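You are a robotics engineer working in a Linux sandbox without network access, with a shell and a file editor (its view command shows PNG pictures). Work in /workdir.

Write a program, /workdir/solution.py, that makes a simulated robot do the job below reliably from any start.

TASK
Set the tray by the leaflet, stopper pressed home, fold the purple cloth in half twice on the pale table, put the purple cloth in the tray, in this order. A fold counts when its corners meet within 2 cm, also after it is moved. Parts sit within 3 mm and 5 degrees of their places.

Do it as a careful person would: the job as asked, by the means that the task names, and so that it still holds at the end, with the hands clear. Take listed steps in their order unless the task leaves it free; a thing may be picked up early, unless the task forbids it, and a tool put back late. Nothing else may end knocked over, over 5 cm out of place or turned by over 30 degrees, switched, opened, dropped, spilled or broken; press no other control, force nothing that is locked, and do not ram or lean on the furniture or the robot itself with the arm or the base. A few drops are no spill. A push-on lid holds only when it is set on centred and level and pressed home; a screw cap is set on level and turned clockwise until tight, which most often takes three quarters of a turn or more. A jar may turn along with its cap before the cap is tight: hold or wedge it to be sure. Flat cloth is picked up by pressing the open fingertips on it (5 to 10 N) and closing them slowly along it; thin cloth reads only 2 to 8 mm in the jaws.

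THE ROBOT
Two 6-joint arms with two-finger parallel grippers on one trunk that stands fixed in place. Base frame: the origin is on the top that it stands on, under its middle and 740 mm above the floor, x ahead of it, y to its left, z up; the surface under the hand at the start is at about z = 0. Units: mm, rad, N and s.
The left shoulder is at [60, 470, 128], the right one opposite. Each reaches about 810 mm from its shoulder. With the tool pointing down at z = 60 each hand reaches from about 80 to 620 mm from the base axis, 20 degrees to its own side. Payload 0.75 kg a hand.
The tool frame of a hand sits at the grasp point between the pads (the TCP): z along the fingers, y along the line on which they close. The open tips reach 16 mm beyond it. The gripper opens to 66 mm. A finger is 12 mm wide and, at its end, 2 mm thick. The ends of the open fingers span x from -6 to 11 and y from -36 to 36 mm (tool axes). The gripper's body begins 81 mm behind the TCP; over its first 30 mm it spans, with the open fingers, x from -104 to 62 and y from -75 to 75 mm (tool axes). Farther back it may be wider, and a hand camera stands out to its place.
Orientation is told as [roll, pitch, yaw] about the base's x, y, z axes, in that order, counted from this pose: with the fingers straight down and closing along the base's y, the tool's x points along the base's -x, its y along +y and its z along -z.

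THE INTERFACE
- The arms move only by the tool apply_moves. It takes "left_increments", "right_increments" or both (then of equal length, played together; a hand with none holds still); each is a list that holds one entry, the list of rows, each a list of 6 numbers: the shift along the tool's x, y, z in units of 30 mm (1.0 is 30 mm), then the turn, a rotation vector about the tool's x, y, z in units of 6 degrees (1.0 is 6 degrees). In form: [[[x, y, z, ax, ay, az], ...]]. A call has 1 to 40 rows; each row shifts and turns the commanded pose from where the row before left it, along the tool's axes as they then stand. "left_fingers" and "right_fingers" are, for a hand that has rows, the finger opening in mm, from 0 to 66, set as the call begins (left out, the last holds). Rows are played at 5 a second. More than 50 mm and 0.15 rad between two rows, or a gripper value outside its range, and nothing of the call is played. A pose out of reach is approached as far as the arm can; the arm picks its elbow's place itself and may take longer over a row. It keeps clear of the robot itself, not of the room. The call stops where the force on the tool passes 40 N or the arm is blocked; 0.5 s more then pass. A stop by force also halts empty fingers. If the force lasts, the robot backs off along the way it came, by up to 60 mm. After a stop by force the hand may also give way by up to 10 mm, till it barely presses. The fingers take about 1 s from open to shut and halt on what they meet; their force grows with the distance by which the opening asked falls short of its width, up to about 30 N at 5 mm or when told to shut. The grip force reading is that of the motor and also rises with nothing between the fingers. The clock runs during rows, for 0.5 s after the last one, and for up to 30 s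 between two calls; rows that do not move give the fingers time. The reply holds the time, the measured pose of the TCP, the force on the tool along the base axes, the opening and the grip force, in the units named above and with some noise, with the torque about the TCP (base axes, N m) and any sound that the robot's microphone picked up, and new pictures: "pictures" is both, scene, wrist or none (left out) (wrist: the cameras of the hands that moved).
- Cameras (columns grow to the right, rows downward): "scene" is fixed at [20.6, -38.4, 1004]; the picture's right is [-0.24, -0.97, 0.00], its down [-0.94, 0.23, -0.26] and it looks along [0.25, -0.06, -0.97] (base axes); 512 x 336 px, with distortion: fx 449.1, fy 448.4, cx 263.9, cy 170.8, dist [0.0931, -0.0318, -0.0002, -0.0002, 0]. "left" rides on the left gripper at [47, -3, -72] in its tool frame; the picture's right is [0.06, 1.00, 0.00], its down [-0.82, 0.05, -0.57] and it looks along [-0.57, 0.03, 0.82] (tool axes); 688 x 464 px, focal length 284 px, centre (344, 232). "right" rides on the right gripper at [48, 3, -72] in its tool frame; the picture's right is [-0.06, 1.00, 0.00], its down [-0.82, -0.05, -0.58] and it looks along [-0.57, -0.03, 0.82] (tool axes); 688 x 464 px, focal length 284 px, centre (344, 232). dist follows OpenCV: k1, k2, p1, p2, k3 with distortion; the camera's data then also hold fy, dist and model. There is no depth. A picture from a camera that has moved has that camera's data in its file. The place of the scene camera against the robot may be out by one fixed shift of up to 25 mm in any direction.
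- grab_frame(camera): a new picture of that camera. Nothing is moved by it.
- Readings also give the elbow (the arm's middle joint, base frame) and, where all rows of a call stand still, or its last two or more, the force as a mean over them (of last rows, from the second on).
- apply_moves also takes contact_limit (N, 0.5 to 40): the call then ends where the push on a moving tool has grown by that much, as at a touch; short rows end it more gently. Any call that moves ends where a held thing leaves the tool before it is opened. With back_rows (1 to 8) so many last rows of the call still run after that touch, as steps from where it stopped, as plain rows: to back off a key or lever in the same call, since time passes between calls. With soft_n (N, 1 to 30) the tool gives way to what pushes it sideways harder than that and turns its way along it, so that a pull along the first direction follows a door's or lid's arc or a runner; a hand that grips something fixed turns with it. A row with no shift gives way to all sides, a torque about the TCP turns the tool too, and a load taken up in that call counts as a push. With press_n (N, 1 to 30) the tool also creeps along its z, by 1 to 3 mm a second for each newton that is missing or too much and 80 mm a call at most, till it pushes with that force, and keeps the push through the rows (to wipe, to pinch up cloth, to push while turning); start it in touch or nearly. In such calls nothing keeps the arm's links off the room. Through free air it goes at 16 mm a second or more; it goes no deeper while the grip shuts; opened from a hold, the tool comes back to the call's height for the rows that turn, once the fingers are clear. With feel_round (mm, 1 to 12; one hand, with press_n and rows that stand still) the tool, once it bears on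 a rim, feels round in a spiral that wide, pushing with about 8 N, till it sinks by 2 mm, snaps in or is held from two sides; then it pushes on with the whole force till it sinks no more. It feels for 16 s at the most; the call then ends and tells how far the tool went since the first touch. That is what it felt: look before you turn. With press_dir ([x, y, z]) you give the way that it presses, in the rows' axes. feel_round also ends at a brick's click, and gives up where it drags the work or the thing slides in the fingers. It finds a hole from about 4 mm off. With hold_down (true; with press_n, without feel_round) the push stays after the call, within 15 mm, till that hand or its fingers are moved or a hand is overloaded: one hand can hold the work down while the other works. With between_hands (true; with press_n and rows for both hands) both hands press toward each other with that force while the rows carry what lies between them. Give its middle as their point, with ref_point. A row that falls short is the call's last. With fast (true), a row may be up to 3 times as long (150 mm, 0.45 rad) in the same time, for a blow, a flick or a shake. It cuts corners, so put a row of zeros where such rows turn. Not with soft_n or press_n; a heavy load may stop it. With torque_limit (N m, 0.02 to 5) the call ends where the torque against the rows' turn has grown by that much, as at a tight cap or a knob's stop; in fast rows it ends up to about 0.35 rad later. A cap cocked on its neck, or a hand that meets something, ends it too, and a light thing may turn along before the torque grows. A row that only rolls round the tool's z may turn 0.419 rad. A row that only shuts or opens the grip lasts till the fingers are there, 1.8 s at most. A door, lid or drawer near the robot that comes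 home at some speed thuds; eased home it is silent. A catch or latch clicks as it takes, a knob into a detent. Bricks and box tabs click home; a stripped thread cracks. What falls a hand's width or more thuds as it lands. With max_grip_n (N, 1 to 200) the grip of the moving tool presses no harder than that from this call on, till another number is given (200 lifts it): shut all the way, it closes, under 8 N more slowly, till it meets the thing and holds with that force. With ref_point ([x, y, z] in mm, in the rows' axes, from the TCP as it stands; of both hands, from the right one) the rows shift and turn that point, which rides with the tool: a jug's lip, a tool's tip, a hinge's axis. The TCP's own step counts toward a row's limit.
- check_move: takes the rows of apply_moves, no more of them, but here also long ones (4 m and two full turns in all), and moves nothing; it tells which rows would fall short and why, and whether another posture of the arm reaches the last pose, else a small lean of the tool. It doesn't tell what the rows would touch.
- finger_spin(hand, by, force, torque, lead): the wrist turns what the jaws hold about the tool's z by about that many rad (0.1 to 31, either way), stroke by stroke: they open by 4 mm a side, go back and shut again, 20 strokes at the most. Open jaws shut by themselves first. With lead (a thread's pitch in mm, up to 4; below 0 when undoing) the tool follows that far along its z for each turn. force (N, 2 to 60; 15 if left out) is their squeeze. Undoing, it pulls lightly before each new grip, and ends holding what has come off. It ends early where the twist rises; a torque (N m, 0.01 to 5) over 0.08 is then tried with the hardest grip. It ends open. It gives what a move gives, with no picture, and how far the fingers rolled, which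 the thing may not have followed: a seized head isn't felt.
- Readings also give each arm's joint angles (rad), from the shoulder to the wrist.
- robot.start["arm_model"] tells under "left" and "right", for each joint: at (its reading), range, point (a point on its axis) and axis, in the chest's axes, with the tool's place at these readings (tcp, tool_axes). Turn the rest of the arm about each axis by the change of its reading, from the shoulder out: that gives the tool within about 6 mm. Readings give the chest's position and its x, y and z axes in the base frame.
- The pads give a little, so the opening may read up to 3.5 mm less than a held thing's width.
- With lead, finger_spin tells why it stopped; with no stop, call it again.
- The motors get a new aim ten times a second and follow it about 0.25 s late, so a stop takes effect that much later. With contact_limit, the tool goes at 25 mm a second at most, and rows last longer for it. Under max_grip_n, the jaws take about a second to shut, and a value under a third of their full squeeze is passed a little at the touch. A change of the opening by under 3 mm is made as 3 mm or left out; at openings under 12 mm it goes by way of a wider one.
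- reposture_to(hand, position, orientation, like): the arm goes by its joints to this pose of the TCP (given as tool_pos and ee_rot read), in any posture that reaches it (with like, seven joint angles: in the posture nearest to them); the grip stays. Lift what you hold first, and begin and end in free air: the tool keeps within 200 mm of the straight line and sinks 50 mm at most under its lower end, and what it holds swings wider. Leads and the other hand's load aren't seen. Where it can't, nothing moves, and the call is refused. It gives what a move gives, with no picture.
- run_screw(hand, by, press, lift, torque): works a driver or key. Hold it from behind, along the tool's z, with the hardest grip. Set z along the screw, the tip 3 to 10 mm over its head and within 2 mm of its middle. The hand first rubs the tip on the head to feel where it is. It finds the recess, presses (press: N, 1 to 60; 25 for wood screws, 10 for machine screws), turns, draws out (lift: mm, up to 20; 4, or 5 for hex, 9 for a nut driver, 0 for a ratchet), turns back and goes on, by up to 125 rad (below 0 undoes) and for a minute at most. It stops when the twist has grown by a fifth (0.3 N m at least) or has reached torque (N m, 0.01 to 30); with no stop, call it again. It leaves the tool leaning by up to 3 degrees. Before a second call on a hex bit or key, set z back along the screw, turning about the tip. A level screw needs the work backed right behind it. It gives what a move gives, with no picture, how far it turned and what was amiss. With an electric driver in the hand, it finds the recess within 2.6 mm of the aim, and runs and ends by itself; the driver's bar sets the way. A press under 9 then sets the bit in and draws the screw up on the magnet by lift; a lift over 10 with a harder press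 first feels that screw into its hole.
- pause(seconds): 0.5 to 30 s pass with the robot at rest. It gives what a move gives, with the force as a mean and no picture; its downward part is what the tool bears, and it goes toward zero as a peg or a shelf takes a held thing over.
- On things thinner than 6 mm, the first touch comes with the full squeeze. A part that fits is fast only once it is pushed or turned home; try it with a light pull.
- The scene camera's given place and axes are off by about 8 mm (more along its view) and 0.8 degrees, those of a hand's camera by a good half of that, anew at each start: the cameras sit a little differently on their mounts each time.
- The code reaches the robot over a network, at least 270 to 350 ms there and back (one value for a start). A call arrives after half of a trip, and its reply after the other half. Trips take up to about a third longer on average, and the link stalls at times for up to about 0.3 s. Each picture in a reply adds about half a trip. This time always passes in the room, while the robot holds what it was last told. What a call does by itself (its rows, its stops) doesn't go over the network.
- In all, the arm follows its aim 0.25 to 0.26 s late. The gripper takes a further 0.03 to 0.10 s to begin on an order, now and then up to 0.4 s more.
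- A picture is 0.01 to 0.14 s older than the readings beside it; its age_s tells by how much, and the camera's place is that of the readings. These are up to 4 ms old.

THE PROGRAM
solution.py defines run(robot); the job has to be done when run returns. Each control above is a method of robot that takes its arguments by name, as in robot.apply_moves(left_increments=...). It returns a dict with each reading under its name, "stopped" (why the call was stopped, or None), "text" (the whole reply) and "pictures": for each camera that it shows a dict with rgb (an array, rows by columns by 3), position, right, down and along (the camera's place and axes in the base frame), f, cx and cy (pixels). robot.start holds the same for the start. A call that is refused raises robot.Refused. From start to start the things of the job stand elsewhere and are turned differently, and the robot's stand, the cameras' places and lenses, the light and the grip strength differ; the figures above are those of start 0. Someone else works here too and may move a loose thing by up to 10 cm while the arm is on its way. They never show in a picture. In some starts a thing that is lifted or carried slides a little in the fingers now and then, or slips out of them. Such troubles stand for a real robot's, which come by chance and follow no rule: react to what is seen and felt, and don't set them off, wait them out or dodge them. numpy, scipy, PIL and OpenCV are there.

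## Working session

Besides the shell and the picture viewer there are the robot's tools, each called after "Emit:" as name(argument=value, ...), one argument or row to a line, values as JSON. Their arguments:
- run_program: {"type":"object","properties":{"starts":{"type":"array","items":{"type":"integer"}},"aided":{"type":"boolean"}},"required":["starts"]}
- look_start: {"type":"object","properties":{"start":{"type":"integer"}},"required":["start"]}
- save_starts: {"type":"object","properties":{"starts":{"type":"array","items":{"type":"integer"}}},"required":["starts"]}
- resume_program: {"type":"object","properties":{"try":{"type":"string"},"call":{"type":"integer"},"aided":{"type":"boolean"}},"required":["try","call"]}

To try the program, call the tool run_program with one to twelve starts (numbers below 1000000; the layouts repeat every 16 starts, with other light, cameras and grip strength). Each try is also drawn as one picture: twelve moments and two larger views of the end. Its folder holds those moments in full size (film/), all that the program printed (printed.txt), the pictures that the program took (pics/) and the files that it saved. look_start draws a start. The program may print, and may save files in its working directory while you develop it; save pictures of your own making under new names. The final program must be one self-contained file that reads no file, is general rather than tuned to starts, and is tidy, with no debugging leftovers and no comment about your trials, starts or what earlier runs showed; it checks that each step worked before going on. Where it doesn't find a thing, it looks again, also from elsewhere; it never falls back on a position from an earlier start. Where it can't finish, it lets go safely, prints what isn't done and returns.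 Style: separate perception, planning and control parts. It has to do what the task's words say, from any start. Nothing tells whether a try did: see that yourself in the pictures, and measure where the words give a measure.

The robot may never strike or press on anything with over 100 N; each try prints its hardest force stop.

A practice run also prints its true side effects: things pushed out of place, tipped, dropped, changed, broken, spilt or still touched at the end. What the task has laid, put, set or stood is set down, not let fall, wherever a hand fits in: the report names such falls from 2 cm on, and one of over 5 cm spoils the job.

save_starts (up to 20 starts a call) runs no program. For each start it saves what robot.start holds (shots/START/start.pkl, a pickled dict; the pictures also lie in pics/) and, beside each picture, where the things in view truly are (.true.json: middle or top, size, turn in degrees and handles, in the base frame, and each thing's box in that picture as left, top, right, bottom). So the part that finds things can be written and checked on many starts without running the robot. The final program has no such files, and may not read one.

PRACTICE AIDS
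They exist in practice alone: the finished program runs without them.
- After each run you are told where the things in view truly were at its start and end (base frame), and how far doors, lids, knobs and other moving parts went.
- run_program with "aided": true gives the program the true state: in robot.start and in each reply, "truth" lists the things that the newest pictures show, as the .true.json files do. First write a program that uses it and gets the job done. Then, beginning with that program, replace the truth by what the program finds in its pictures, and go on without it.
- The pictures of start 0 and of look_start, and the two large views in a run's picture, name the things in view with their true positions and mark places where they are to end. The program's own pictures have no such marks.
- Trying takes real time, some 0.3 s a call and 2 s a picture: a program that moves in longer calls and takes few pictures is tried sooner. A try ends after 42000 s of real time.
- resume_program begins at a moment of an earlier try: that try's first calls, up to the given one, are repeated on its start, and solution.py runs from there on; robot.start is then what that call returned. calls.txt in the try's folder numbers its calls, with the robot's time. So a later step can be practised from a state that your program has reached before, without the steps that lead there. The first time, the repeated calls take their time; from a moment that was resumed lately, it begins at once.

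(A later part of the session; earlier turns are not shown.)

View /workdir/v/a.png

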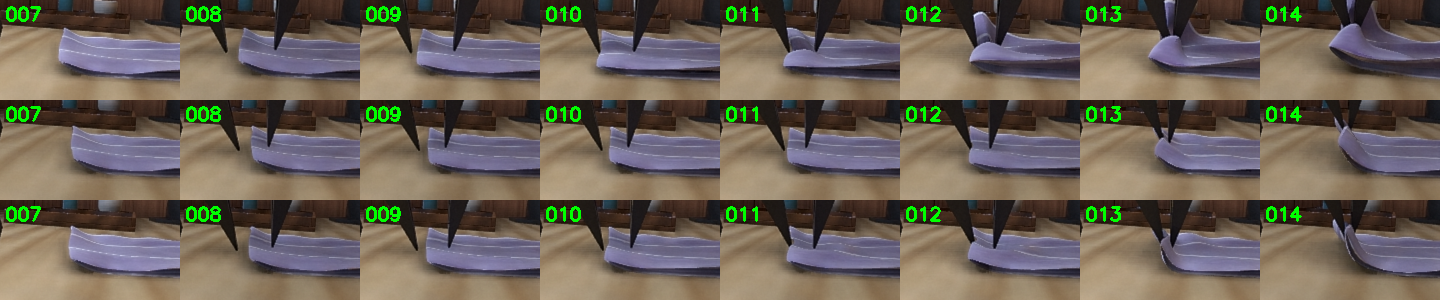

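```bash
cd /workdir
sed -n 1,75p src/20_calibration.py; cat src/40_planning.py
```

```text
# =============================================================================
# Perception: pictures and self-calibration
# =============================================================================

TIPS = np.array([3.0, 0.0, 16.0])       # the point between the finger tips, in tool axes
FULL_OPEN = 66.0
WOOD = (0.16, -0.23)                    # the tints of the pale table


@dataclass
class View:
    """A hand camera's picture with the calibrated poses of camera and tool."""
    hand: str
    rgb: np.ndarray
    f: float
    centre: np.ndarray
    camera: Pose
    tool: Pose
    q: np.ndarray
    opening: float
    cast: tuple = (0.0, 0.0)

    def project(self, points):
        local = self.camera.inverse().apply(points)
        return local[..., :2] / np.maximum(local[..., 2:], 1e-3) * self.f + self.centre

    def rays(self, pixels):
        flat = (np.asarray(pixels, float) - self.centre) / self.f
        return unit(np.concatenate([flat, np.ones_like(flat[..., :1])], -1) @ self.camera.R.T)

    def on_level(self, pixels, z):
        rays = self.rays(pixels)
        return self.camera.p + rays * (z - self.camera.p[2]) / np.minimum(rays[..., 2:], -1e-3)

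    @cached_property
    def clear(self):
        """Mask of the pixels that the hand's own fingers do not cover."""
        mask = np.ones(self.rgb.shape[:2], np.uint8)
        outline = np.array([(11, -2, 17), (-4, -2, 18), (-36, -3, -60), (-36, 70, -60),
                            (17, 70, -33), (17, 30, -29)], float) + (0, self.opening / 2, 0)
        for side in (-1, 1):
            pixels = self.project(self.tool.apply(outline * (1, side, 1)))
            cv2.fillPoly(mask, [pixels.astype(np.int32)], 0)
        return mask > 0

    @cached_property
    def tints(self):
        """Log ratios of red and of blue to green, and the brightness, for each pixel."""
        smooth = cv2.GaussianBlur(self.rgb.astype(np.float32), (0, 0), 0.7) + 4
        red, green, blue = np.moveaxis(smooth, -1, 0)
        return np.log(red / green) - self.cast[0], np.log(blue / green) - self.cast[1], smooth.max(-1)

    @cached_property
    def edges(self):
        """For each pixel, the colour gradient's products xx, xy and yy."""
        image = cv2.GaussianBlur(np.log(self.rgb.astype(np.float32) + 25), (0, 0), 0.7)
        image = 2 * image - image.mean(-1, keepdims=True)
        dx, dy = cv2.Sobel(image, -1, 1, 0) / 8, cv2.Sobel(image, -1, 0, 1) / 8
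        return np.dstack([(dx * dx).sum(-1), (dx * dy).sum(-1), (dy * dy).sum(-1)])

    def value_at(self, image, points):
        """The image's values where the points appear, and how much each of them counts."""
        pixels = self.project(points)
        nearness = (200 / np.maximum(np.linalg.norm(points - self.camera.p, axis=-1), 170)) ** 2
        return sample(image, pixels), (sample(self.clear, pixels) > 0.99) * nearness


def colour_cast(views):
    """By how much a camera's tints are off. The commonest ones in its views are those of the table."""
    tints = np.concatenate([np.dstack(view.tints)[view.clear][::7] + (*view.cast, 0) for view in views])
    counts, reds, blues = np.histogram2d(*tints[(70 < tints[:, 2]) & (tints[:, 2] < 245), :2].T,
                                         bins=100, range=((-0.4, 0.6), (-0.8, 0.2)))
    red, blue = np.unravel_index(np.argmax(ndimage.gaussian_filter(counts, 2)), counts.shape)
    return float(reds[red] - WOOD[0]), float(blues[blue] - WOOD[1])

# =============================================================================
# Planning: free space, routes, grasps and placements
# =============================================================================

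SIDE = {"left": 1, "right": -1}
OTHER = {"left": "right", "right": "left"}


def box_points(xs, ys, zs, step=25.0):
    return lattice(*[np.linspace(a, b, int(np.ceil((b - a) / step)) + 1) for a, b in (xs, ys, zs)])


HAND_BODY = np.concatenate([box_points((-30, 30), (-75, 75), (-108, -81), 30),
                            box_points((-104, -30), (-23, 23), (-160, -100), 30),
                            box_points((35, 64), (-22, 22), (-110, -68), 30),
                            box_points((-35, 35), (-35, 35), (-230, -120), 70)])
FINGER = np.array([(x, y, z) for z, xs, thick in ((16, (-3, 9), 2), (6, (-4, 12), 8),
                                                  (-6, (-7, 15), 14), (-19, (-13, 16), 21),
                                                  (-32, (-19, 18), 29), (-55, (-30, 30), 29))
                   for x in xs for y in (0, thick)], float)


def finger_points(opening):
    finger = FINGER + (0, opening / 2, 0)
    return np.concatenate([finger, finger * (1, -1, 1)])


def hand_points(opening):
    return np.concatenate([finger_points(opening), HAND_BODY])


def tips_at(point, axes):
    """The tool pose that puts the finger tips at a point."""
    return Pose(np.asarray(point, float) - axes @ TIPS, axes)


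def backed_off(pose, by):
    return pose.shifted(-by * pose.R[:, 2])


@dataclass
class Room:
    """What is known to be on the table."""
    leaflet: Leaflet
    tray: Slab = None
    board: Slab = None
    shirt: Heap = None
    cloth: Heap = None
    parts: dict = field(default_factory=dict)

    def clearance(self, points, but=(), board=True):
        """The distance of points from everything that a hand must not push, except the table."""
        pole = np.hypot(points[..., 0], points[..., 1]) - np.where(points[..., 2] < 110, 48, 28)
        things = [self.leaflet, self.tray, board and self.board, self.shirt]
        things += [part for shape, part in self.parts.items() if shape not in but]
        return np.min([pole] + [thing.distance(points) for thing in things if thing], axis=0)

    @property
    def compartment(self):
        """The tray's large compartment, which is for the cloth."""
        return Slab((198, 198, TRAY_FLOOR), self.tray.point(-45, 0), self.tray.yaw)

    def may_hold(self, points):
        """Whether a part can be at these points."""
        return ((self.leaflet.distance(points) > 5) & (np.hypot(*points.T[:2]) > 58)
                & (self.shirt.distance(points) > -1))

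    def level(self, xy):
        """The height of the surface that a part at xy rests on."""
        return max(BOARD_TOP * (self.board.aside(xy) < 0), TRAY_FLOOR * (self.tray.aside(xy) < 0))

    def free_spots(self, xs, ys, but=(), cloth=True):
        """Places on the table with their distance from the nearest thing."""
        spots = lattice(np.arange(*xs, 20.0), np.arange(*ys, 20.0))
        room = self.clearance(at_level(spots, 8), but)
        if cloth and self.cloth:
            room = np.minimum(room, self.cloth.distance(at_level(spots, 8)))
        return spots, room


def pose_merit(room, arm, pose, opening, but, approach=60):
    """Rates a hand's pose and the straight way into it: 0 is ideal, None is not possible."""
    margin = min(arm.margin(pose), arm.margin(backed_off(pose, approach)))
    if margin < 0.09:
        return None
    fingers, body = pose.apply(finger_points(opening)), pose.apply(HAND_BODY)
    gap = min(room.clearance(fingers, but).min() + 4, fingers[:, 2].min() + 6,
              room.clearance(body, but).min() - 4, body[:, 2].min() - 4)
    if gap < 7:
        return None
    lean, twist = angle_between(pose.R[:, 2], -UP), abs(wrap(pose.yaw - arm.bearing(pose.p)))
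    return min(gap - 22, 0) / 15 + 3 * min(margin - 0.25, 0) - lean - lean ** 2 / 2 - 0.08 * twist


@dataclass
class Grasp:
    pose: Pose
    width: float
    merit: float
    in_cloth: bool

    @property
    def opening(self):
        return min(self.width + 20, FULL_OPEN)


def holds_on(part):
    """Where a part may be held: height on its axis, reach of the tips beyond that, and a penalty.

    A stopper that stands free on its plug tips over unless the pads cover all of its cap.
    """
    if part.shape is STOPPER and part.tilt > 2.4:
        return [(14, 3.5, 0.0)]
    if part.shape is STOPPER:
        return [(16.5, 8.5 if part.tilt < 0.3 and part.foot[2] < 5 else 3.5, 0.0)]
    return {FLASK: [(33, 8, 0.0), (66, 5, 1.0)], BOWL: [(37, 10, 0.0), (34, 2, 1.0)]}[part.shape]


def grasps(room, arm, part):
    """The ways in which an arm can take a part across its axis, the best first."""
    if abs(part.axis[2]) > 0.7:
        closings = unit(np.cross(at_level(along(np.radians(np.arange(0, 360, 15))), 0), part.axis))
        leans = (0, -0.2, 0.2, -0.4, 0.4, 0.6) if part.axis[2] > 0 else (0, -0.85, -0.78, 0.78, 0.85)
        upright = part.axis * np.sign(part.axis[2])
    else:
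        closings = unit(np.cross(UP, part.axis)) * [[1], [-1]]
        leans, upright = np.arange(-0.9, 0.91, 0.15), UP
    found = []
    for (height, depth, penalty), y, lean in itertools.product(holds_on(part), closings, leans):
        z = turn(lean * y) @ -upright
        pose = tips_at(part.point(height) + depth * z, np.c_[np.cross(y, z), y, z])
        grasp = Grasp(pose, 2 * float(part.shape.radius_at(height)), 0.0, False)
        merit = pose_merit(room, arm, pose, grasp.opening, [part.shape])
        if merit is not None:
            gap = room.cloth.distance(pose.apply(finger_points(grasp.opening))).min()
            nearness = ramp(gap, 15, 0) * (1 + max(65 - pose.p[2], 0) / 12)
            grasp.merit, grasp.in_cloth = merit - penalty - nearness, gap < 4
            found.append(grasp)
    return sorted(found, key=lambda grasp: -grasp.merit)


def holding_pose(held, target, axes):
    """The tool pose nearest to `axes` that brings a held part (in tool axes) to a target."""
    axes = swing(axes @ held.axis, target.axis) @ axes
    return Pose(target.foot - axes @ held.foot, axes)


def placement(room, arm, held, target, opening):
    """The best tool pose for setting a held part down at a target, and its merit."""
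    best, best_merit, but = None, -np.inf, [held.shape, SEATS[held.shape]]
    first = holding_pose(held, target, TOOL_DOWN).R
    for spin in np.radians(np.arange(0, 360, 15)):
        pose = holding_pose(held, target, turn(spin * target.axis) @ first)
        merit = pose_merit(room, arm, pose, opening, but) if abs(pose.R[2, 1]) < 0.3 else None
        if merit is not None and merit > best_merit and arm.margin(pose.shifted(90 * UP)) > 0.06:
            best, best_merit = pose, merit
    return best, best_merit


def relay_spots(room, arms, shape):
    """A few free places on the table that both arms reach, the best first."""
    spots, gaps = room.free_spots((130, 460), (-140, 101), [shape])
    far = np.max([np.linalg.norm(spots - arm.chain.shoulder[:2], axis=1) for arm in arms.values()], 0)
    chosen = []
    for k in np.argsort(0.7 * np.maximum(far - 520, 0) - np.minimum(gaps, 105)):
        if gaps[k] > shape.radius + 15 and all(dist(spots[k], other) > 55 for other in chosen):
            chosen.append(spots[k])
    return chosen[:3]


@dataclass
class Move:
    hand: str
    grasp: Grasp
    target: Part
    merit: float


def best_move(room, arms, part, targets, hands=HANDS, steepest=np.pi):
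    """The best way to take a part and set it down at one of the targets, or None."""
    choices = [(hand, grasp) for hand in hands for grasp in grasps(room, arms[hand], part)
               if angle_between(grasp.pose.R[:, 2], -part.axis) < steepest]
    choices.sort(key=lambda choice: -choice[1].merit)
    best = None
    for (hand, grasp), target in itertools.product(choices[:110], targets):
        if best and grasp.merit < best.merit + 0.3:
            break
        pose, merit = placement(room, arms[hand], part.moved(grasp.pose.inverse()), target,
                                grasp.opening)
        if pose and (not best or grasp.merit + merit > best.merit + 0.15):
            best = Move(hand, grasp, target, grasp.merit + merit)
    return best


def plan_move(room, arms, part, home):
    """The next move that brings a part nearer to its home, or None.

    Only the right arm reaches the tray. A part that it cannot take from above is first stood up
    between the arms; failing that, it is laid there in a way that lets it be stood up; failing
    that, it is only shifted to where there is room to lay it.
    """
    spots = relay_spots(room, arms, part.shape)
    standing = [Part.resting(part.shape, spot, 0) for spot in spots]
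    direct = best_move(room, arms, part, [home], ["right"], 0.45)
    relay = best_move(room, arms, part, standing)
    if direct and (not relay or direct.grasp.merit > relay.grasp.merit - 1.0):
        return direct
    if relay:
        return relay
    lying = [Part.resting(part.shape, spot, 0, at(along(angle), 0))
             for spot in spots for angle in np.radians([-130, -90, -50, 50, 90, 130])]
    sequels = [best_move(room, arms, target, standing[:1]) for target in lying]
    order = sorted((-sequel.merit, k) for k, sequel in enumerate(sequels) if sequel)

    def laying(source):
        return next(filter(None, (best_move(room, arms, source, [lying[k]]) for _, k in order)), None)

    shifted = (Part.resting(part.shape, spot, 0, part.axis) for spot in spots)
    return laying(part) or best_move(room, arms, part, list(filter(laying, shifted)))


def between(arm, a, b, share):
    """A pose on the straight line from a to b, and the angle between the two.

    The hand turns the way round that its wrist allows.
    """
    roll = 0.0
    qa, qb = arm.joints_for(a), arm.joints_for(b)
    if qa is not None and qb is not None:
        roll = (qb - qa)[5] * arm.chain.signs[5] - (qb - qa)[0] * arm.chain.signs[0]
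    tilt = turn_vector(b.R @ turn(-roll * UP) @ a.R.T)
    pose = Pose(a.p + share * (b.p - a.p), turn(share * tilt) @ a.R @ turn(share * roll * UP))
    return pose, abs(roll) + np.linalg.norm(tilt)


def raised(arm, pose, level):
    """The pose lifted to a level, and drawn toward the shoulder if the arm is too short for that."""
    inward = -at(along(arm.bearing(pose.p)), 0)
    lifted = [pose.shifted(max(level - pose.p[2], 0) * UP + pull * inward) for pull in range(0, 120, 15)]
    return next((pose for pose in lifted if arm.margin(pose) > 0.05), pose)


def sweep(arm, a, b):
    """Poses from a to b that lie on a straight line in the joint angles."""
    qa, qb = arm.joints_for(a) + arm.offsets, arm.joints_for(b) + arm.offsets
    count = int(max(dist(a.p, b.p) / 32, np.abs(qb - qa).sum() / 0.2, between(arm, a, b, 1)[1] / 0.11))
    return [arm.chain.forward(q) for q in np.linspace(qa, qb, count + 2)[1:]]


def route(room, arm, goal, points, but=()):
    """A path up, across and down to a goal: the lowest that keeps points of the tool clear."""
    if arm.margin(goal) < 0.02:
        raise Setback(f"the {arm.name} hand cannot reach {np.round(goal.p)}")
    start, best, best_gap = arm.pose, None, -np.inf
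    for level in (0, 60, 90, 120, 150, 180, 210):
        above = raised(arm, start, level)
        across = [above] + sweep(arm, above, raised(arm, goal, level))
        swept = np.array([pose.apply(points) for pose in across])
        soft = room.cloth.distance(swept) if room.cloth else swept[..., 2] - 45
        gap = min(room.clearance(swept, but).min(), swept[..., 2].min(), soft.min())
        if gap > best_gap + 1:
            best, best_gap = across, gap
        if gap > 15:
            break
    return best[dist(best[0].p, start.p) < 1:] + [goal] * (dist(best[-1].p, goal.p) > 1)
```

```bash
cd /workdir; sed -n 1,300p src/25_parts_seeing.py
```

```text
# =============================================================================
# Perception: the round parts, the tray, the board and the leaflet
# =============================================================================

TABLE_AREA = (30.0, 600.0, -600.0, 440.0)       # x from, x to, y from, y to
BOARD_TOP = TRAY_FLOOR = 8.0


def ramp(value, low, high):
    return np.clip((value - low) / (high - low), 0, 1)


def tealness(view):
    return ramp(view.tints[0], -0.05, -0.25) * ramp(view.tints[2], 20, 40)


def whiteness(view):
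    red, blue, light = view.tints
    tint = np.hypot(red - 0.02, blue + 0.02)
    return ramp(tint, 0.22, 0.08) * ramp(light, 50, 110)


def corkness(view):
    red, blue, light = view.tints
    warmth = np.log(light * (1 - np.exp(np.minimum(blue - red, 0))) + 15) - 1.5 * np.clip(blue, -0.7, 0)
    return ramp(warmth - cv2.blur(warmth, (91, 91)), -0.2, 0.7) * ramp(red, 0.05, 0.15)


def brassness(view):
    return ramp(view.tints[1], -0.35, -0.7)


@dataclass(frozen=True, eq=False)
class Shape:
    """A body of revolution: its outline and its sharp edges as (height, radius)."""
    name: str
    profile: tuple
    circles: tuple
    likeness: object
    side_tilts: tuple = (np.pi / 2,)    # tilts of the axis when it lies on its side

    @property
    def height(self):
        return self.profile[-1][0]

    @property
    def radius(self):
        return max(r for _, r in self.profile)

    def radius_at(self, heights):
        return np.interp(heights, *np.transpose(self.profile), left=-1, right=-1)

    def edge_points(self, eye):
        """The points and tangents of all edges that show from `eye`, in the shape's own axes."""
        angles = np.linspace(0, 2 * np.pi, 32, endpoint=False)
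        points = [at_level(r * along(angles), h) for h, r in self.circles]
        tangents = [at_level(along(angles + np.pi / 2), 0)] * len(self.circles)
        h = np.arange(1.5, self.height, 3.0)
        r, slope = self.radius_at(h), self.radius_at(h + 0.5) - self.radius_at(h - 0.5)
        cosine = (r + slope * (eye[2] - h)) / max(np.hypot(*eye[:2]), 1e-3)
        shows = np.abs(cosine) < 0.98
        for side in (-1, 1):
            outward = along(heading(eye) + side * np.arccos(cosine[shows]))
            points.append(np.c_[outward * r[shows, None], h[shows]])
            tangents.append(at_level(outward * slope[shows, None], 1))
        points, tangents = np.concatenate(points), unit(np.concatenate(tangents))
        sight = points + np.array([2, 5, 9, 14, 20, 28, 40])[:, None, None] * unit(eye - points)
        hidden = np.hypot(sight[..., 0], sight[..., 1]) < self.radius_at(sight[..., 2]) - 0.4
        return points[~hidden.any(0)], tangents[~hidden.any(0)]


FLASK = Shape("flask", ((0, 17), (2, 18), (46, 18), (52, 16.5), (57, 13), (59, 10.5), (72, 10.5)),
              ((0.5, 17.5), (72, 10.5), (72, 6.7)), tealness)
STOPPER = Shape("stopper", ((0, 6), (10, 6.5), (10.1, 12.5), (20.5, 12.5), (22, 11.2)),
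                ((0, 6), (10.1, 12.5), (20.5, 12.5), (22, 11.2)), corkness, (np.pi / 2, 1.0))
BOWL = Shape("bowl", ((0, 22), (7, 22), (12, 25.5), (22, 28), (42, 29)),
             ((0, 22), (42, 29.1), (42, 26.3)), whiteness, (1.45,))
SMALL_RING = Shape("small ring", ((0, 22.4), (10, 22.4)), ((10, 22.4), (10, 19.0)), brassness)
LARGE_RING = Shape("large ring", ((0, 26.3), (7, 26.3)), ((7, 26.3), (7, 23.0)), brassness)
RINGS = {SMALL_RING: (102, 55), LARGE_RING: (102, -42)}      # places in the tray's own axes
SEATS = {FLASK: SMALL_RING, STOPPER: FLASK, BOWL: LARGE_RING}


@dataclass
class Part:
    """A shape at a place; `support` tells how well the pictures bear that out (0 to 1)."""
    shape: Shape
    centre: np.ndarray
    axis: np.ndarray = field(default_factory=UP.copy)
    support: float = 0.0

    @classmethod
    def resting(cls, shape, xy, level, axis=UP):
        part = cls(shape, at(xy, 0), np.array(axis, float))
        return part.moved(Pose(UP * (level - part.lowest), np.eye(3)))

    def point(self, height):
        return self.centre + (height - self.shape.height / 2) * self.axis

    @property
    def foot(self):
        return self.point(0)

    @property
    def top(self):
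        return self.point(self.shape.height)

    @property
    def lowest(self):
        return self.surface()[:, 2].min()

    @property
    def tilt(self):
        return angle_between(self.axis, UP)

    @property
    def frame(self):
        return Pose(self.foot, swing(UP, self.axis))

    def moved(self, pose):
        return Part(self.shape, pose.apply(self.centre), pose.R @ self.axis, self.support)

    def surface(self):
        angles = np.linspace(0, 2 * np.pi, 12, endpoint=False)
        return self.frame.apply(np.concatenate([at_level(r * along(angles), h)
                                                for h, r in self.shape.profile]))

    def distance(self, points):
        """Roughly how far points are from the part's surface."""
        local = self.frame.inverse().apply(points)
        height = np.clip(local[..., 2], 0, self.shape.height)
        aside = np.hypot(local[..., 0], local[..., 1]) - self.shape.radius_at(height)
        beyond = np.abs(local[..., 2] - height)
        return np.where(aside > 0, np.hypot(aside, beyond), np.where(beyond > 0, beyond, aside))


def nearest_views(views, point, count=4):
    weights = np.array([view.value_at(view.clear, point[None])[1][0] for view in views])
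    return [views[k] for k in np.argsort(-weights)[:count] if weights[k] > 0]


def edge_rater(views, part, blur=0.0):
    """A function that rates small moves (shift and turn) of a part by the edges in the views."""
    frame, sightings = part.frame, []
    for view in views:
        points, tangents = part.shape.edge_points(frame.inverse().apply(view.camera.p))
        points, tangents = frame.apply(points), tangents @ frame.R.T
        weights = view.value_at(view.clear, points)[1]
        tx, ty = unit(view.project(points + tangents) - view.project(points)).T
        edges = cv2.GaussianBlur(view.edges, (0, 0), blur) if blur else view.edges
        sightings.append((view, edges, points, np.c_[ty * ty, -2 * tx * ty, tx * tx], weights))
    total = sum(sighting[-1].sum() for sighting in sightings) + 5

    def rate(moves):
        score = np.zeros(len(moves))
        for view, edges, points, across, weights in sightings:
            moved = points + moves[:, None, :3] + np.cross(moves[:, None, 3:], points - part.centre)
            strength = np.sqrt(np.maximum((sample(edges, view.project(moved)) * across).sum(-1), 0))
            score += strength / (strength + 0.08) @ weights
        return score / total

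    return rate


def fit_part(views, part, freedom, reach=2.0):
    """Fits a part to the views' edges. It may move along the rows of `freedom` (shift, turn)."""
    for blur, step in ((1.5, reach / 2), (0.0, 0.4)):
        rate = edge_rater(views, part, blur)
        amounts, support = climb(lambda rows: rate(rows @ freedom), np.zeros(len(freedom)),
                                 [step] * len(freedom), 3)
        move = amounts @ freedom
        part = Part(part.shape, part.centre + move[:3], turn(move[3:]) @ part.axis, support)
    return part


def free_moves(part):
    """All five ways in which a round part can move, each scaled to about 1 mm."""
    return np.vstack([np.eye(6)[:3], np.c_[np.zeros((2, 3)), part.frame.R[:, :2].T / 28]])


LEVEL_MOVES = np.eye(6)[:2]


def best_shift(views, part, reach):
    """The part, shifted sideways to where the edges fit it best."""
    steps = np.arange(-reach, reach + 0.1, 2.0)
    moves = np.pad(lattice(steps, steps), ((0, 0), (0, 4)))
    scores = edge_rater(views, part, 1.0 if reach > 8 else 0.0)(moves)
    return Part(part.shape, part.centre + moves[np.argmax(scores), :3], part.axis, scores.max())


def refit_upright(views, part, reach=8):
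    """A part that stands in a known seat, fitted anew: it can only have shifted sideways."""
    fits = [fit_part(views, best_shift(views, Part(part.shape, part.centre + rise * UP), reach),
                     LEVEL_MOVES) for rise in (-3, -1.5, 0, 1.5, 3)]
    part = max(fits, key=lambda fit: fit.support)
    if part.shape not in RINGS:
        part.support *= ramp(colour_match(views, part), 0.0, 0.4)
    return part


def refit(views, part, reach=8):
    """A part that is known to be near a place, fitted anew. One that stands is set plumb."""
    guesses = [part] + [replace(part, axis=-part.axis)] * (part.tilt > 1)
    part = max((fit_part(views, best_shift(views, guess, reach), free_moves(guess), 3.0)
                for guess in guesses), key=lambda fit: fit.support)
    plumb = fit_part(views, Part(part.shape, part.centre), np.eye(6)[:3], 1.5)
    doubtful = 0.35 if part.shape is STOPPER and part.foot[2] < 5 else 0.16
    if part.tilt < 0.05 or part.tilt < doubtful and plumb.support > part.support - 0.05:
        part = plumb
    part.support *= ramp(colour_match(views, part), 0.0, 0.4)
    return replace(part, centre=part.centre - min(part.lowest, 0) * UP)


def held_part(view, guess):
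    """A part in the fingers, in tool axes, from that hand's picture."""
    x, y, z = view.tool.R.T
    part = guess.moved(view.tool)
    freedom = np.array([[*x, 0, 0, 0], [*z, 0, 0, 0], [*y / 2, 0, 0, 0], [0, 0, 0, *y / 28]])
    part = fit_part([view], part, freedom, 4.0)
    return part.moved(view.tool.inverse())


def colour_spots(views, shape, room):
    """The places where the views agree on a patch of the shape's colour, and how well."""
    xs, ys = np.arange(*TABLE_AREA[:2], 5.0), np.arange(*TABLE_AREA[2:], 5.0)
    images = [shape.likeness(view) for view in views]
    best = np.zeros((len(xs), len(ys)))
    around = (shape.radius / 5 + shape.height / 11) * along(np.linspace(0, 2 * np.pi, 12, endpoint=False))
    for z in (0.6 * shape.radius, shape.height - 4, shape.height + 6):
        points = at_level(lattice(xs, ys), z)
        votes = vote(views, images, points).reshape(best.shape)
        filled = ndimage.grey_closing(votes, 3)
        filled, votes = (cv2.GaussianBlur(image, (0, 0), shape.radius / 15) for image in (filled, votes))
        surround = np.max([ndimage.shift(votes, step, order=1, mode="nearest") for step in around], 0)
        best = np.maximum(best, (filled - surround) * room.may_hold(points).reshape(best.shape))
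    peaks = np.argwhere((best == ndimage.maximum_filter(best, 7)) & (best > 0.02))
    return [(np.array([xs[i], ys[j]]), best[i, j] / best.max()) for i, j in peaks]


def colour_match(views, part):
    heights = np.linspace(0.5, 0.85, 12) * part.shape.height
    inside = np.c_[0.6 * part.shape.radius_at(heights)[:, None] * along(2.4 * np.arange(12)), heights]
    return float(vote(views, [part.shape.likeness(view) for view in views], part.frame.apply(inside)).mean())


def fit_any_way(views, shape, spot, level):
    """The best fit of a part near a spot: standing, lying or upside down."""
    def merit(part):
        return part.support * (1.05 if part.tilt < 0.4 else 1)

    axes = [UP, -UP] + [at(np.sin(tilt) * along(angle), np.cos(tilt)) for tilt in shape.side_tilts
                        for angle in np.linspace(0, 2 * np.pi, 20, endpoint=False)]
    guesses = [best_shift(views, Part.resting(shape, spot, level + rise, axis), 10 + shape.height / 6)
               for axis, rise in [(UP, 4), (UP, 9 - 1.5 * level)] + [(axis, 1) for axis in axes]]
    fits = [fit_part(views, guess, free_moves(guess), 3.0)
            for guess in [max(guesses[:3], key=merit)] + sorted(guesses[3:], key=merit)[-4:]]
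    for part in fits:
        part.support *= ramp(colour_match(views, part), 0.0, 0.4) * ramp(part.lowest, -12, -3)
    return max(fits, key=merit)


def find_part(views, shape, room, ghosts=(), last=None):
    """The likeliest part of a shape on the table, or None.

    `ghosts` are places found empty, and `last` is where a hand has last had the part.
    """
    spots = [(spot, 0.7 + 0.3 * strength + (0 if last is None else 0.4 * ramp(dist(spot, last), 250, 80)))
             for spot, strength in colour_spots(views, shape, room)
             if all(dist(spot, ghost[:2]) > 20 for ghost in ghosts)]
    best, best_merit = None, 0.0
    for spot, weight in sorted(spots, key=lambda spot: -spot[1])[:8]:
        if best_merit > 0.72 * weight:
            break
        part = fit_any_way(nearest_views(views, at(spot, shape.radius)), shape, spot, room.level(spot))
        if part.support * weight > best_merit and all(dist(part.centre, ghost) > 25 for ghost in ghosts):
            best, best_merit = part, part.support * weight
    return best


@dataclass
class Slab:
    """A flat rectangular thing on the table."""
    size: tuple
    centre: np.ndarray
    yaw: float
    support: float = 0.0

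    def point(self, u, v):
        return self.centre + u * along(self.yaw) + v * along(self.yaw + np.pi / 2)

    def local(self, points):
        return (points[..., :2] - self.centre) @ along(self.yaw + np.array([0, np.pi / 2])).T

    def aside(self, points):
        """The distance of points from the slab, seen from above; negative within it."""
        beyond = np.abs(self.local(points)) - np.array(self.size[:2]) / 2
        return np.linalg.norm(np.maximum(beyond, 0), axis=-1) + np.minimum(beyond.max(-1), 0)

    def distance(self, points):
```

```bash
cd /workdir; sed -n 300,375p src/25_parts_seeing.py | head -30; head -40 runs/059_start69/log.txt | cut -c1-170; grep -h " held " runs/05[69]*/log.txt | awk '{print $NF}' | sort -n | tr '\n' ' '; sed -n 1,34p dev/lib.py
```

```text
    def distance(self, points):
        aside, above = self.aside(points), points[..., 2] - self.size[2]
        return np.where((aside > 0) & (above > 0), np.hypot(aside, above), np.maximum(aside, above))


def find_slab(views, size, centre, reach, yaws):
    """A rectangle of dark wood on the pale table, near `centre`."""
    half = np.array(size[:2]) / 2
    normals = np.repeat([(1, 0), (-1, 0), (0, 1), (0, -1)], 8, axis=0)
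    border = (normals + normals[:, ::-1] * np.tile(np.linspace(-0.9, 0.9, 8), 4)[:, None]) * half
    xs, ys = (np.arange(c - reach - 200, c + reach + 200, 2.0) for c in centre)
    darkness = [2 * view.tints[0] - np.log(view.tints[2]) for view in views]
    grid = at_level(lattice(xs, ys), 0.8 * size[2])
    steps = []
    for view, image in zip(views, darkness):
        value, weight = view.value_at(image, grid)
        steps.append(np.dstack([value, weight]).reshape(len(xs), len(ys), 2))

    def score(rows, gap):
        cos, sin = np.cos(rows[:, 2, None]), np.sin(rows[:, 2, None])
        total, weights = 0.0, 3.0
        pairs = [np.stack([rows[:, 1, None] + sin * u + cos * v - ys[0],
                           rows[:, 0, None] + cos * u - sin * v - xs[0]], -1) / 2
                 for u, v in ((border - gap * normals).T, (border + gap * normals).T)]
        for image in steps:
            inside, outside = sample(image, pairs[0]), sample(image, pairs[1])
            weight = np.minimum(inside[..., 1], outside[..., 1])
            total += (np.tanh((inside[..., 0] - outside[..., 0]) / 0.4) * weight).sum(1)
            weights += weight.sum(1)
        return total / weights
9 t=28 cal True Leaflet(foot=np.float64(526.0), slant=np.float64(0.010000000000000231)) 348 [0.8 2.6]
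9 t=28 found flask [235 308 16.7] tilt 91 sup 0.75 | err [1.4 -0.5 -1.3] 90
9 t=28 found stopper [307 185 20.1] tilt 1 sup 0.72 | err [0.6 -0.2 -0.9] 0
9 t=28 found bowl [447 -67 18.5] tilt 0 sup 0.67 | err [0.0 -2.3 -2.5] 0
9 t=28 plan flask (left -1.86 36 False -1.74 [0.0 0.0 -1.0] [130 -100 17.7] 1.57)
13 t=70 seen left flask [235 308 18.0] tilt 91 sup 0.77 | err [1.0 -0.7 -0.0] 90 last 0.748
17 t=76 take failed [-2.9 2.6 -2.7] 56
23 t=87 check flask [235 309 17.8] tilt 90 sup 0.76 | err [0.9 -0.3 -0.2] 90 [-131 832 -26.2]
23 t=87 plan flask (left -1.87 36 False -1.73 [0.0 0.0 -1.0] [130 -100 17.7] 1.57)
26 t=106 seen left flask [235 308 17.8] tilt 90 sup 0.77 | err [1.1 -0.5 -0.2] 90 last 0.75
33 t=117 gripped [-0.9 0.1 -0.8] 34.6 33.5
34 t=119 held [-1.1 0.3 4.0] [-0.3 -0.0 5.7] 0.755
36 t=129 held [0.0 -0.2 0.1] [0.1 0.0 -0.6] 0.75
41 t=136 lowered [-0.3 -0.3 -1.9] [-2.5 13.0 0.4] 34.4
47 t=148 check flask [129 -100 17.9] tilt 90 sup 0.78 | err [-0.8 0.7 -0.1] 90 [-237 423 -26.1]
47 t=148 plan flask (right -2.84 36 False 0.857 [0.4 0.5 -0.7] [130 -40 36] 0)
51 t=171 seen right flask [131 -101 17.8] tilt 90 sup 0.55 | err [5.8 -62 0.8] 91 last 0
61 t=210 found flask [125 -39 16.5] tilt 92 sup 0.69 | err [-0.0 -0.3 -0.5] 91
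61 t=210 found stopper [306 185 20.1] tilt 1 sup 0.72 | err [0.4 -0.4 -0.9] 0
61 t=210 found bowl [447 -67 19.1] tilt 1 sup 0.67 | err [0.4 -2.3 -1.9] 0
61 t=210 plan flask (right -1.68 36 False 0.708 [-0.1 -0.1 -1.0] [130 -100 17.7] 1.57)
65 t=245 seen right flask [126 -39 17.7] tilt 90 sup 0.77 | err [0.9 0.2 0.7] 91 last 0.761
72 t=256 gripped [1.2 0.6 1.3] 34 33
73 t=258 held [0.1 -0.7 3.7] [-0.5 -0.0 2.4] 0.71
75 t=261 held [0.1 -0.1 -0.3] [0.3 0.0 -1.2] 0.701
78 t=265 lowered [-0.2 0.2 -2.0] [0.1 -3.5 8.3] 34
84 t=276 check flask [130 -100 18.0] tilt 90 sup 0.77 | err [0.2 0.5 1.0] 91 [-236 422 -26.0]
84 t=276 plan flask (right -2.84 36 False 0.868 [0.4 0.5 -0.7] [130 -40 36] 0)
87 t=291 seen right flask [131 -100 17.9] tilt 91 sup 0.74 | err [1.1 0.8 0.9] 91 last 0.752
94 t=302 gripped [0.0 -0.1 -0.4] 34 32.4
95 t=304 held [0.7 -0.7 0.5] [-0.1 0.0 -0.1] 0.678
98 t=316 held [-0.1 -0.1 0.5] [-0.0 0.0 -0.0] 0.66
102 t=322 lowered [-0.1 0.8 -2.3] [1.4 1.3 4.7] 34
108 t=334 check flask [130 -39 36] tilt 0 sup 0.73 | err [-0.1 0.3 0.0] 0 [-236 484 -8.0]
108 t=334 plan flask (right -0.642 36 False 1.31 [0.0 0.0 -1.0] [366 -523 44] 0)
110 t=343 seen right flask [130 -38 36] tilt 0 sup 0.76 | err [0.3 0.8 0.0] 0 last 0.771
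116 t=353 gripped [0.3 0.0 -0.6] 34.6 33.1
117 t=354 held [0.4 -0.4 2.3] [-0.4 -0.0 0.0] 0.694
120 t=365 seat small ring [366 -524 11.5] tilt 0 sup 0.72 [-0.1 -1.1 -1.5]
121 t=367 held [0.7 0.0 -0.8] [0.6 0.0 -0.0] 0.68
() () () () () () () () () () () one one one 0.444 0.463 0.466 0.505 0.508 0.51 0.51 0.515 0.519 0.524 0.529 0.529 0.531 0.533 0.538 0.538 0.541 0.542 0.544 0.547 0.55 0.553 0.561 0.562 0.563 0.566 0.572 0.572 0.572 0.574 0.58 0.585 0.587 0.59 0.592 0.595 0.595 0.595 0.596 0.598 0.598 0.599 0.599 0.6 0.6 0.6 0.601 0.601 0.603 0.603 0.605 0.606 0.607 0.61 0.612 0.612 0.612 0.613 0.615 0.617 0.618 0.618 0.618 0.618 0.619 0.622 0.622 0.624 0.626 0.627 0.628 0.628 0.629 0.629 0.63 0.631 0.632 0.632 0.632 0.633 0.633 0.634 0.634 0.636 0.637 0.637 0.637 0.638 0.638 0.638 0.641 0.641 0.642 0.642 0.644 0.644 0.644 0.645 0.646 0.646 0.647 0.648 0.648 0.65 0.65 0.65 0.65 0.652 0.652 0.654 0.654 0.655 0.657 0.657 0.658 0.659 0.659 0.66 0.661 0.662 0.662 0.662 0.662 0.664 0.665 0.666 0.668 0.669 0.671 0.671 0.674 0.677 0.677 0.678 0.678 0.68 0.68 0.682 0.683 0.685 0.686 0.686 0.687 0.69 0.693 0.694 0.694 0.695 0.696 0.698 0.698 0.699 0.7 0.7 0.701 0.703 0.704 0.71 0.711 0.712 0.713 0.714 0.716 0.717 0.718 0.719 0.72 0.721 0.724 0.725 0.726 0.726 0.728 0.732 0.743 0.75 0.755 0.756 import glob, pickle, sys
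exec("".join(open(f).read() for f in sorted(glob.glob('/workdir/src/[0-8]*.py'))))
def load_views(run):
    out = []
    for d in pickle.load(open(f'/workdir/runs/{run}/views.pkl', 'rb')):
        v = View(d['hand'], cv2.imread(f"/workdir/runs/{run}/{d['name']}.png")[:, :, ::-1].copy(), d['f'], d['centre'], Pose(*d['camera']), Pose(*d['tool']), d['q'], d['opening'], d.get('cast', (0., 0.)))
        v.name, v.truth, v.clock = d['name'], d['truth'], d['clock']; out.append(v)
    return out
def circle3(c, r, z, n=40): return np.array([[c[0] + r * np.cos(a), c[1] + r * np.sin(a), z] for a in np.linspace(0, 6.283, n)])
def rect3(t, z, key='centre'):
    a = np.radians(t['yaw']); u, w = along(a) * t['size'][0] / 2, along(a + np.pi / 2) * t['size'][1] / 2; c = np.array(t[key][:2])
    return np.array([at(c + i * u + j * w, z) for i, j in ((1, 1), (1, -1), (-1, -1), (-1, 1), (1, 1))])
def draw(v, curves, S=2, gamma=0.8, colour=(0, 255, 0)):
    im = (255 * (cv2.resize(v.rgb[:, :, ::-1], None, fx=S, fy=S, interpolation=cv2.INTER_CUBIC) / 255.) ** gamma).astype(np.uint8)
    for c in curves:
        p = (v.project(c) + .5) * S - .5
        if len(p) == 1: cv2.circle(im, tuple(np.round(p[0]).astype(int)), 2, colour, -1)
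        else: cv2.polylines(im, [np.round(p * 16).astype(np.int32)], False, colour, 1, cv2.LINE_AA, 4)
    return im
def recal(run):
    """views of a run, with poses from a fresh calibration on its survey"""
    st = pickle.load(open("/workdir/shots/0/start.pkl", "rb")); arms = {h: Arm(h, st) for h in HANDS}; vs = load_views(run); f = f"/workdir/runs/{run}/recal.pkl"
    if not os.path.exists(f):
        sv = [v for v in vs if "survey" in v.name]
        cal = Calibration(sv, {h: a.chain for h, a in arms.items()}, {h: [v.tool.inverse() @ v.camera for v in sv if v.hand == h][0] for h in HANDS}); cal.solve()
        pickle.dump(({h: (cal.result(h)[0], cal.result(h)[1].p, cal.result(h)[1].R) for h in HANDS}, cal.points), open(f, "wb"))
    c, pts = pickle.load(open(f, "rb"))
    for v in vs: v.tool = arms[v.hand].chain.forward(v.q + c[v.hand][0]); v.camera = v.tool @ Pose(*c[v.hand][1:])
    return vs, pts
def crop(v, P, half=45, S=5, curves=(), gamma=0.8):
    im = np.pad(draw(v, curves, S, gamma), ((half * S,) * 2, (half * S,) * 2, (0, 0))); c = np.clip(v.project(P), 0, (687, 463)).astype(int) * S
    return im[c[1]:c[1] + 2 * half * S, c[0]:c[0] + 2 * half * S]
def sheet(ims, cols, name="v/a.png"):
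    ims = list(ims) + [0 * ims[0]] * (-len(ims) % cols); cv2.imwrite("/workdir/" + name, np.vstack([np.hstack(ims[i:i + cols]) for i in range(0, len(ims), cols)]))
```

```bash
cd /workdir; sed -n 41,64p runs/059_start69/log.txt | cut -c1-190; grep -h " held \[" runs/0[456]*/log.txt | python3 -c "
import sys,re
import numpy as np
R=[[float(x) for x in re.findall(r'-?\d+\.?\d*',l.split('held')[1])] for l in sys.stdin]
print(len(R))
for r in R:
    if np.linalg.norm(r[:3])>4.5 or np.linalg.norm(r[3:6])>7: print(r)
"; grep -h "SETBACK" runs/0[456]*/log.txt | cut -d' ' -f4-12 | sed 's/[0-9]\+//g' | sort | uniq -c | sort -rn | head -20
```

```text
131 t=381 lowered [0.4 -0.7 0.2] [-11.5 1.8 35] 34.8
137 t=392 check flask [372 -526 36] tilt 0 sup 0.40 | err [22.0 -5.6 -3.0] 69 [5.9 -1.5 -6.5]
147 t=424 found flask [349 -524 33] tilt 75 sup 0.76 | err [-0.8 -3.6 -5.9] 69
147 t=424 found stopper [307 185 20.0] tilt 0 sup 0.73 | err [0.6 -0.1 -1.0] 0
147 t=424 found bowl [447 -67 18.6] tilt 0 sup 0.68 | err [0.2 -2.2 -2.4] 0
147 t=424 plan flask (right -3.36 21 False -0.0926 [0.3 -0.0 -1.0] [130 -40 36] 0)
151 t=448 seen right flask [348 -521 37] tilt 69 sup 0.76 | err [-1.8 -1.0 -1.9] 69 last 0.75
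158 t=459 gripped [0.3 0.5 1.2] 20 33.2
159 t=461 held [-1.7 -0.3 1.7] [0.5 -0.0 0.9] 0.699
161 t=470 held [0.1 0.1 -0.3] [-0.1 -0.0 -0.2] 0.677
164 t=475 lowered [-0.6 -0.1 -2.1] [-4.8 -9.9 6.6] 19.8
170 t=489 check flask [129 -40 36] tilt 0 sup 0.72 | err [0.0 -0.0 0.0] 0 [-237 484 -8.0]
170 t=489 plan flask (right -0.644 36 False 1.31 [0.0 0.0 -1.0] [366 -524 44] 0)
172 t=499 seen right flask [130 -40 36] tilt 0 sup 0.77 | err [0.7 0.3 0.0] 0 last 0.767
179 t=510 gripped [0.6 -1.2 -0.8] 33.6 33.2
180 t=512 held [3.7 -1.9 4.5] [11.6 -0.0 1.2] 0.463
183 t=522 seat small ring [368 -524 10.0] tilt 0 sup 0.62 [2.1 -0.9 -3.0]
184 t=525 held [-5.0 -1.0 1.6] [1.0 0.0 0.2] 0.466
185 t=526 held [2.2 -3.0 2.4] [-1.2 -0.0 -0.3] 0.538
186 t=528 held [-2.5 -0.8 2.5] [-1.0 0.0 -0.2] 0.508
191 t=534   [stop] stopped in row 2 (right hand): the force on the tool passed its limit at 40 N (the readings are from after the stop); the commanded pose is now the measured one ()
191 t=534 SETBACK a move was cut short: stopped in row 2 (right hand): the force on the tool passed its limit at 40 N (the readings are from after the stop); the commanded pose is now the me
192 t=536   [stop] stopped in row 3 (right hand): the held thing left the tool; the commanded pose is now the measured one ()
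204 t=572 found flask [311 -525 24.8] tilt 90 sup 0.73 | err [-2.1 -0.4 -1.2] 91
425
[-1.1, 0.0, 5.5, 1.0, -0.0, -0.0, 0.581]
[-0.3, 0.2, 4.5, 0.2, -0.0, -0.0, 0.733]
[3.8, -0.2, 4.7, -4.0, -0.0, -3.9, 0.643]
[-2.2, -0.2, 4.6, -2.9, -0.0, 0.1, 0.568]
[0.5, -0.3, -8.1, 33.0, 0.0, 8.8, 0.567]
[1.4, 0.3, -4.7, 2.9, 0.0, 1.9, 0.567]
[0.0, -0.3, 5.1, 0.2, -0.0, 0.0, 0.685]
[-2.0, 0.6, 5.4, -0.6, 0.0, 8.2, 0.714]
[0.2, -0.0, -4.8, -0.4, -0.0, 0.0, 0.721]
[-0.4, 0.1, -4.9, 0.0, -0.0, -0.0, 0.726]
[2.0, 0.3, -5.1, 16.0, 0.0, 5.6, 0.544]
[-1.2, -0.0, 4.7, 0.4, 0.0, -0.0, 0.619]
[-0.6, -0.3, 0.5, 10.0, -0.0, 0.9, 0.601]
[0.8, 0.7, -3.7, 11.8, -0.0, 3.4, 0.566]
[3.7, -1.9, 4.5, 11.6, -0.0, 1.2, 0.463]
[-5.0, -1.0, 1.6, 1.0, 0.0, 0.2, 0.466]
     49 the stopper cannot be taken
     41 the flask cannot be taken
     25 the hands would meet
     12 no two corners of the cloth can be found
     10 the bowl cannot be taken
      8 a move was cut short: stopped in row 
      6 the flask cannot be found
      5 a move was cut short: out of reach
      2 the left hand cannot pinch at [ . -.]
      2 the cloth lies where the fingers cannot take it
      2 the cloth is not where it should be
      2 the cloth does not lie well in the tray
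      1 there is no place to pinch the cloth
      1 the stopper cannot be found
      1 the right hand cannot reach [ . -. 
      1 the right hand cannot pinch at [. .]
      1 the right hand cannot pinch at [.  .]
      1 the cloth cannot be pinched up
```

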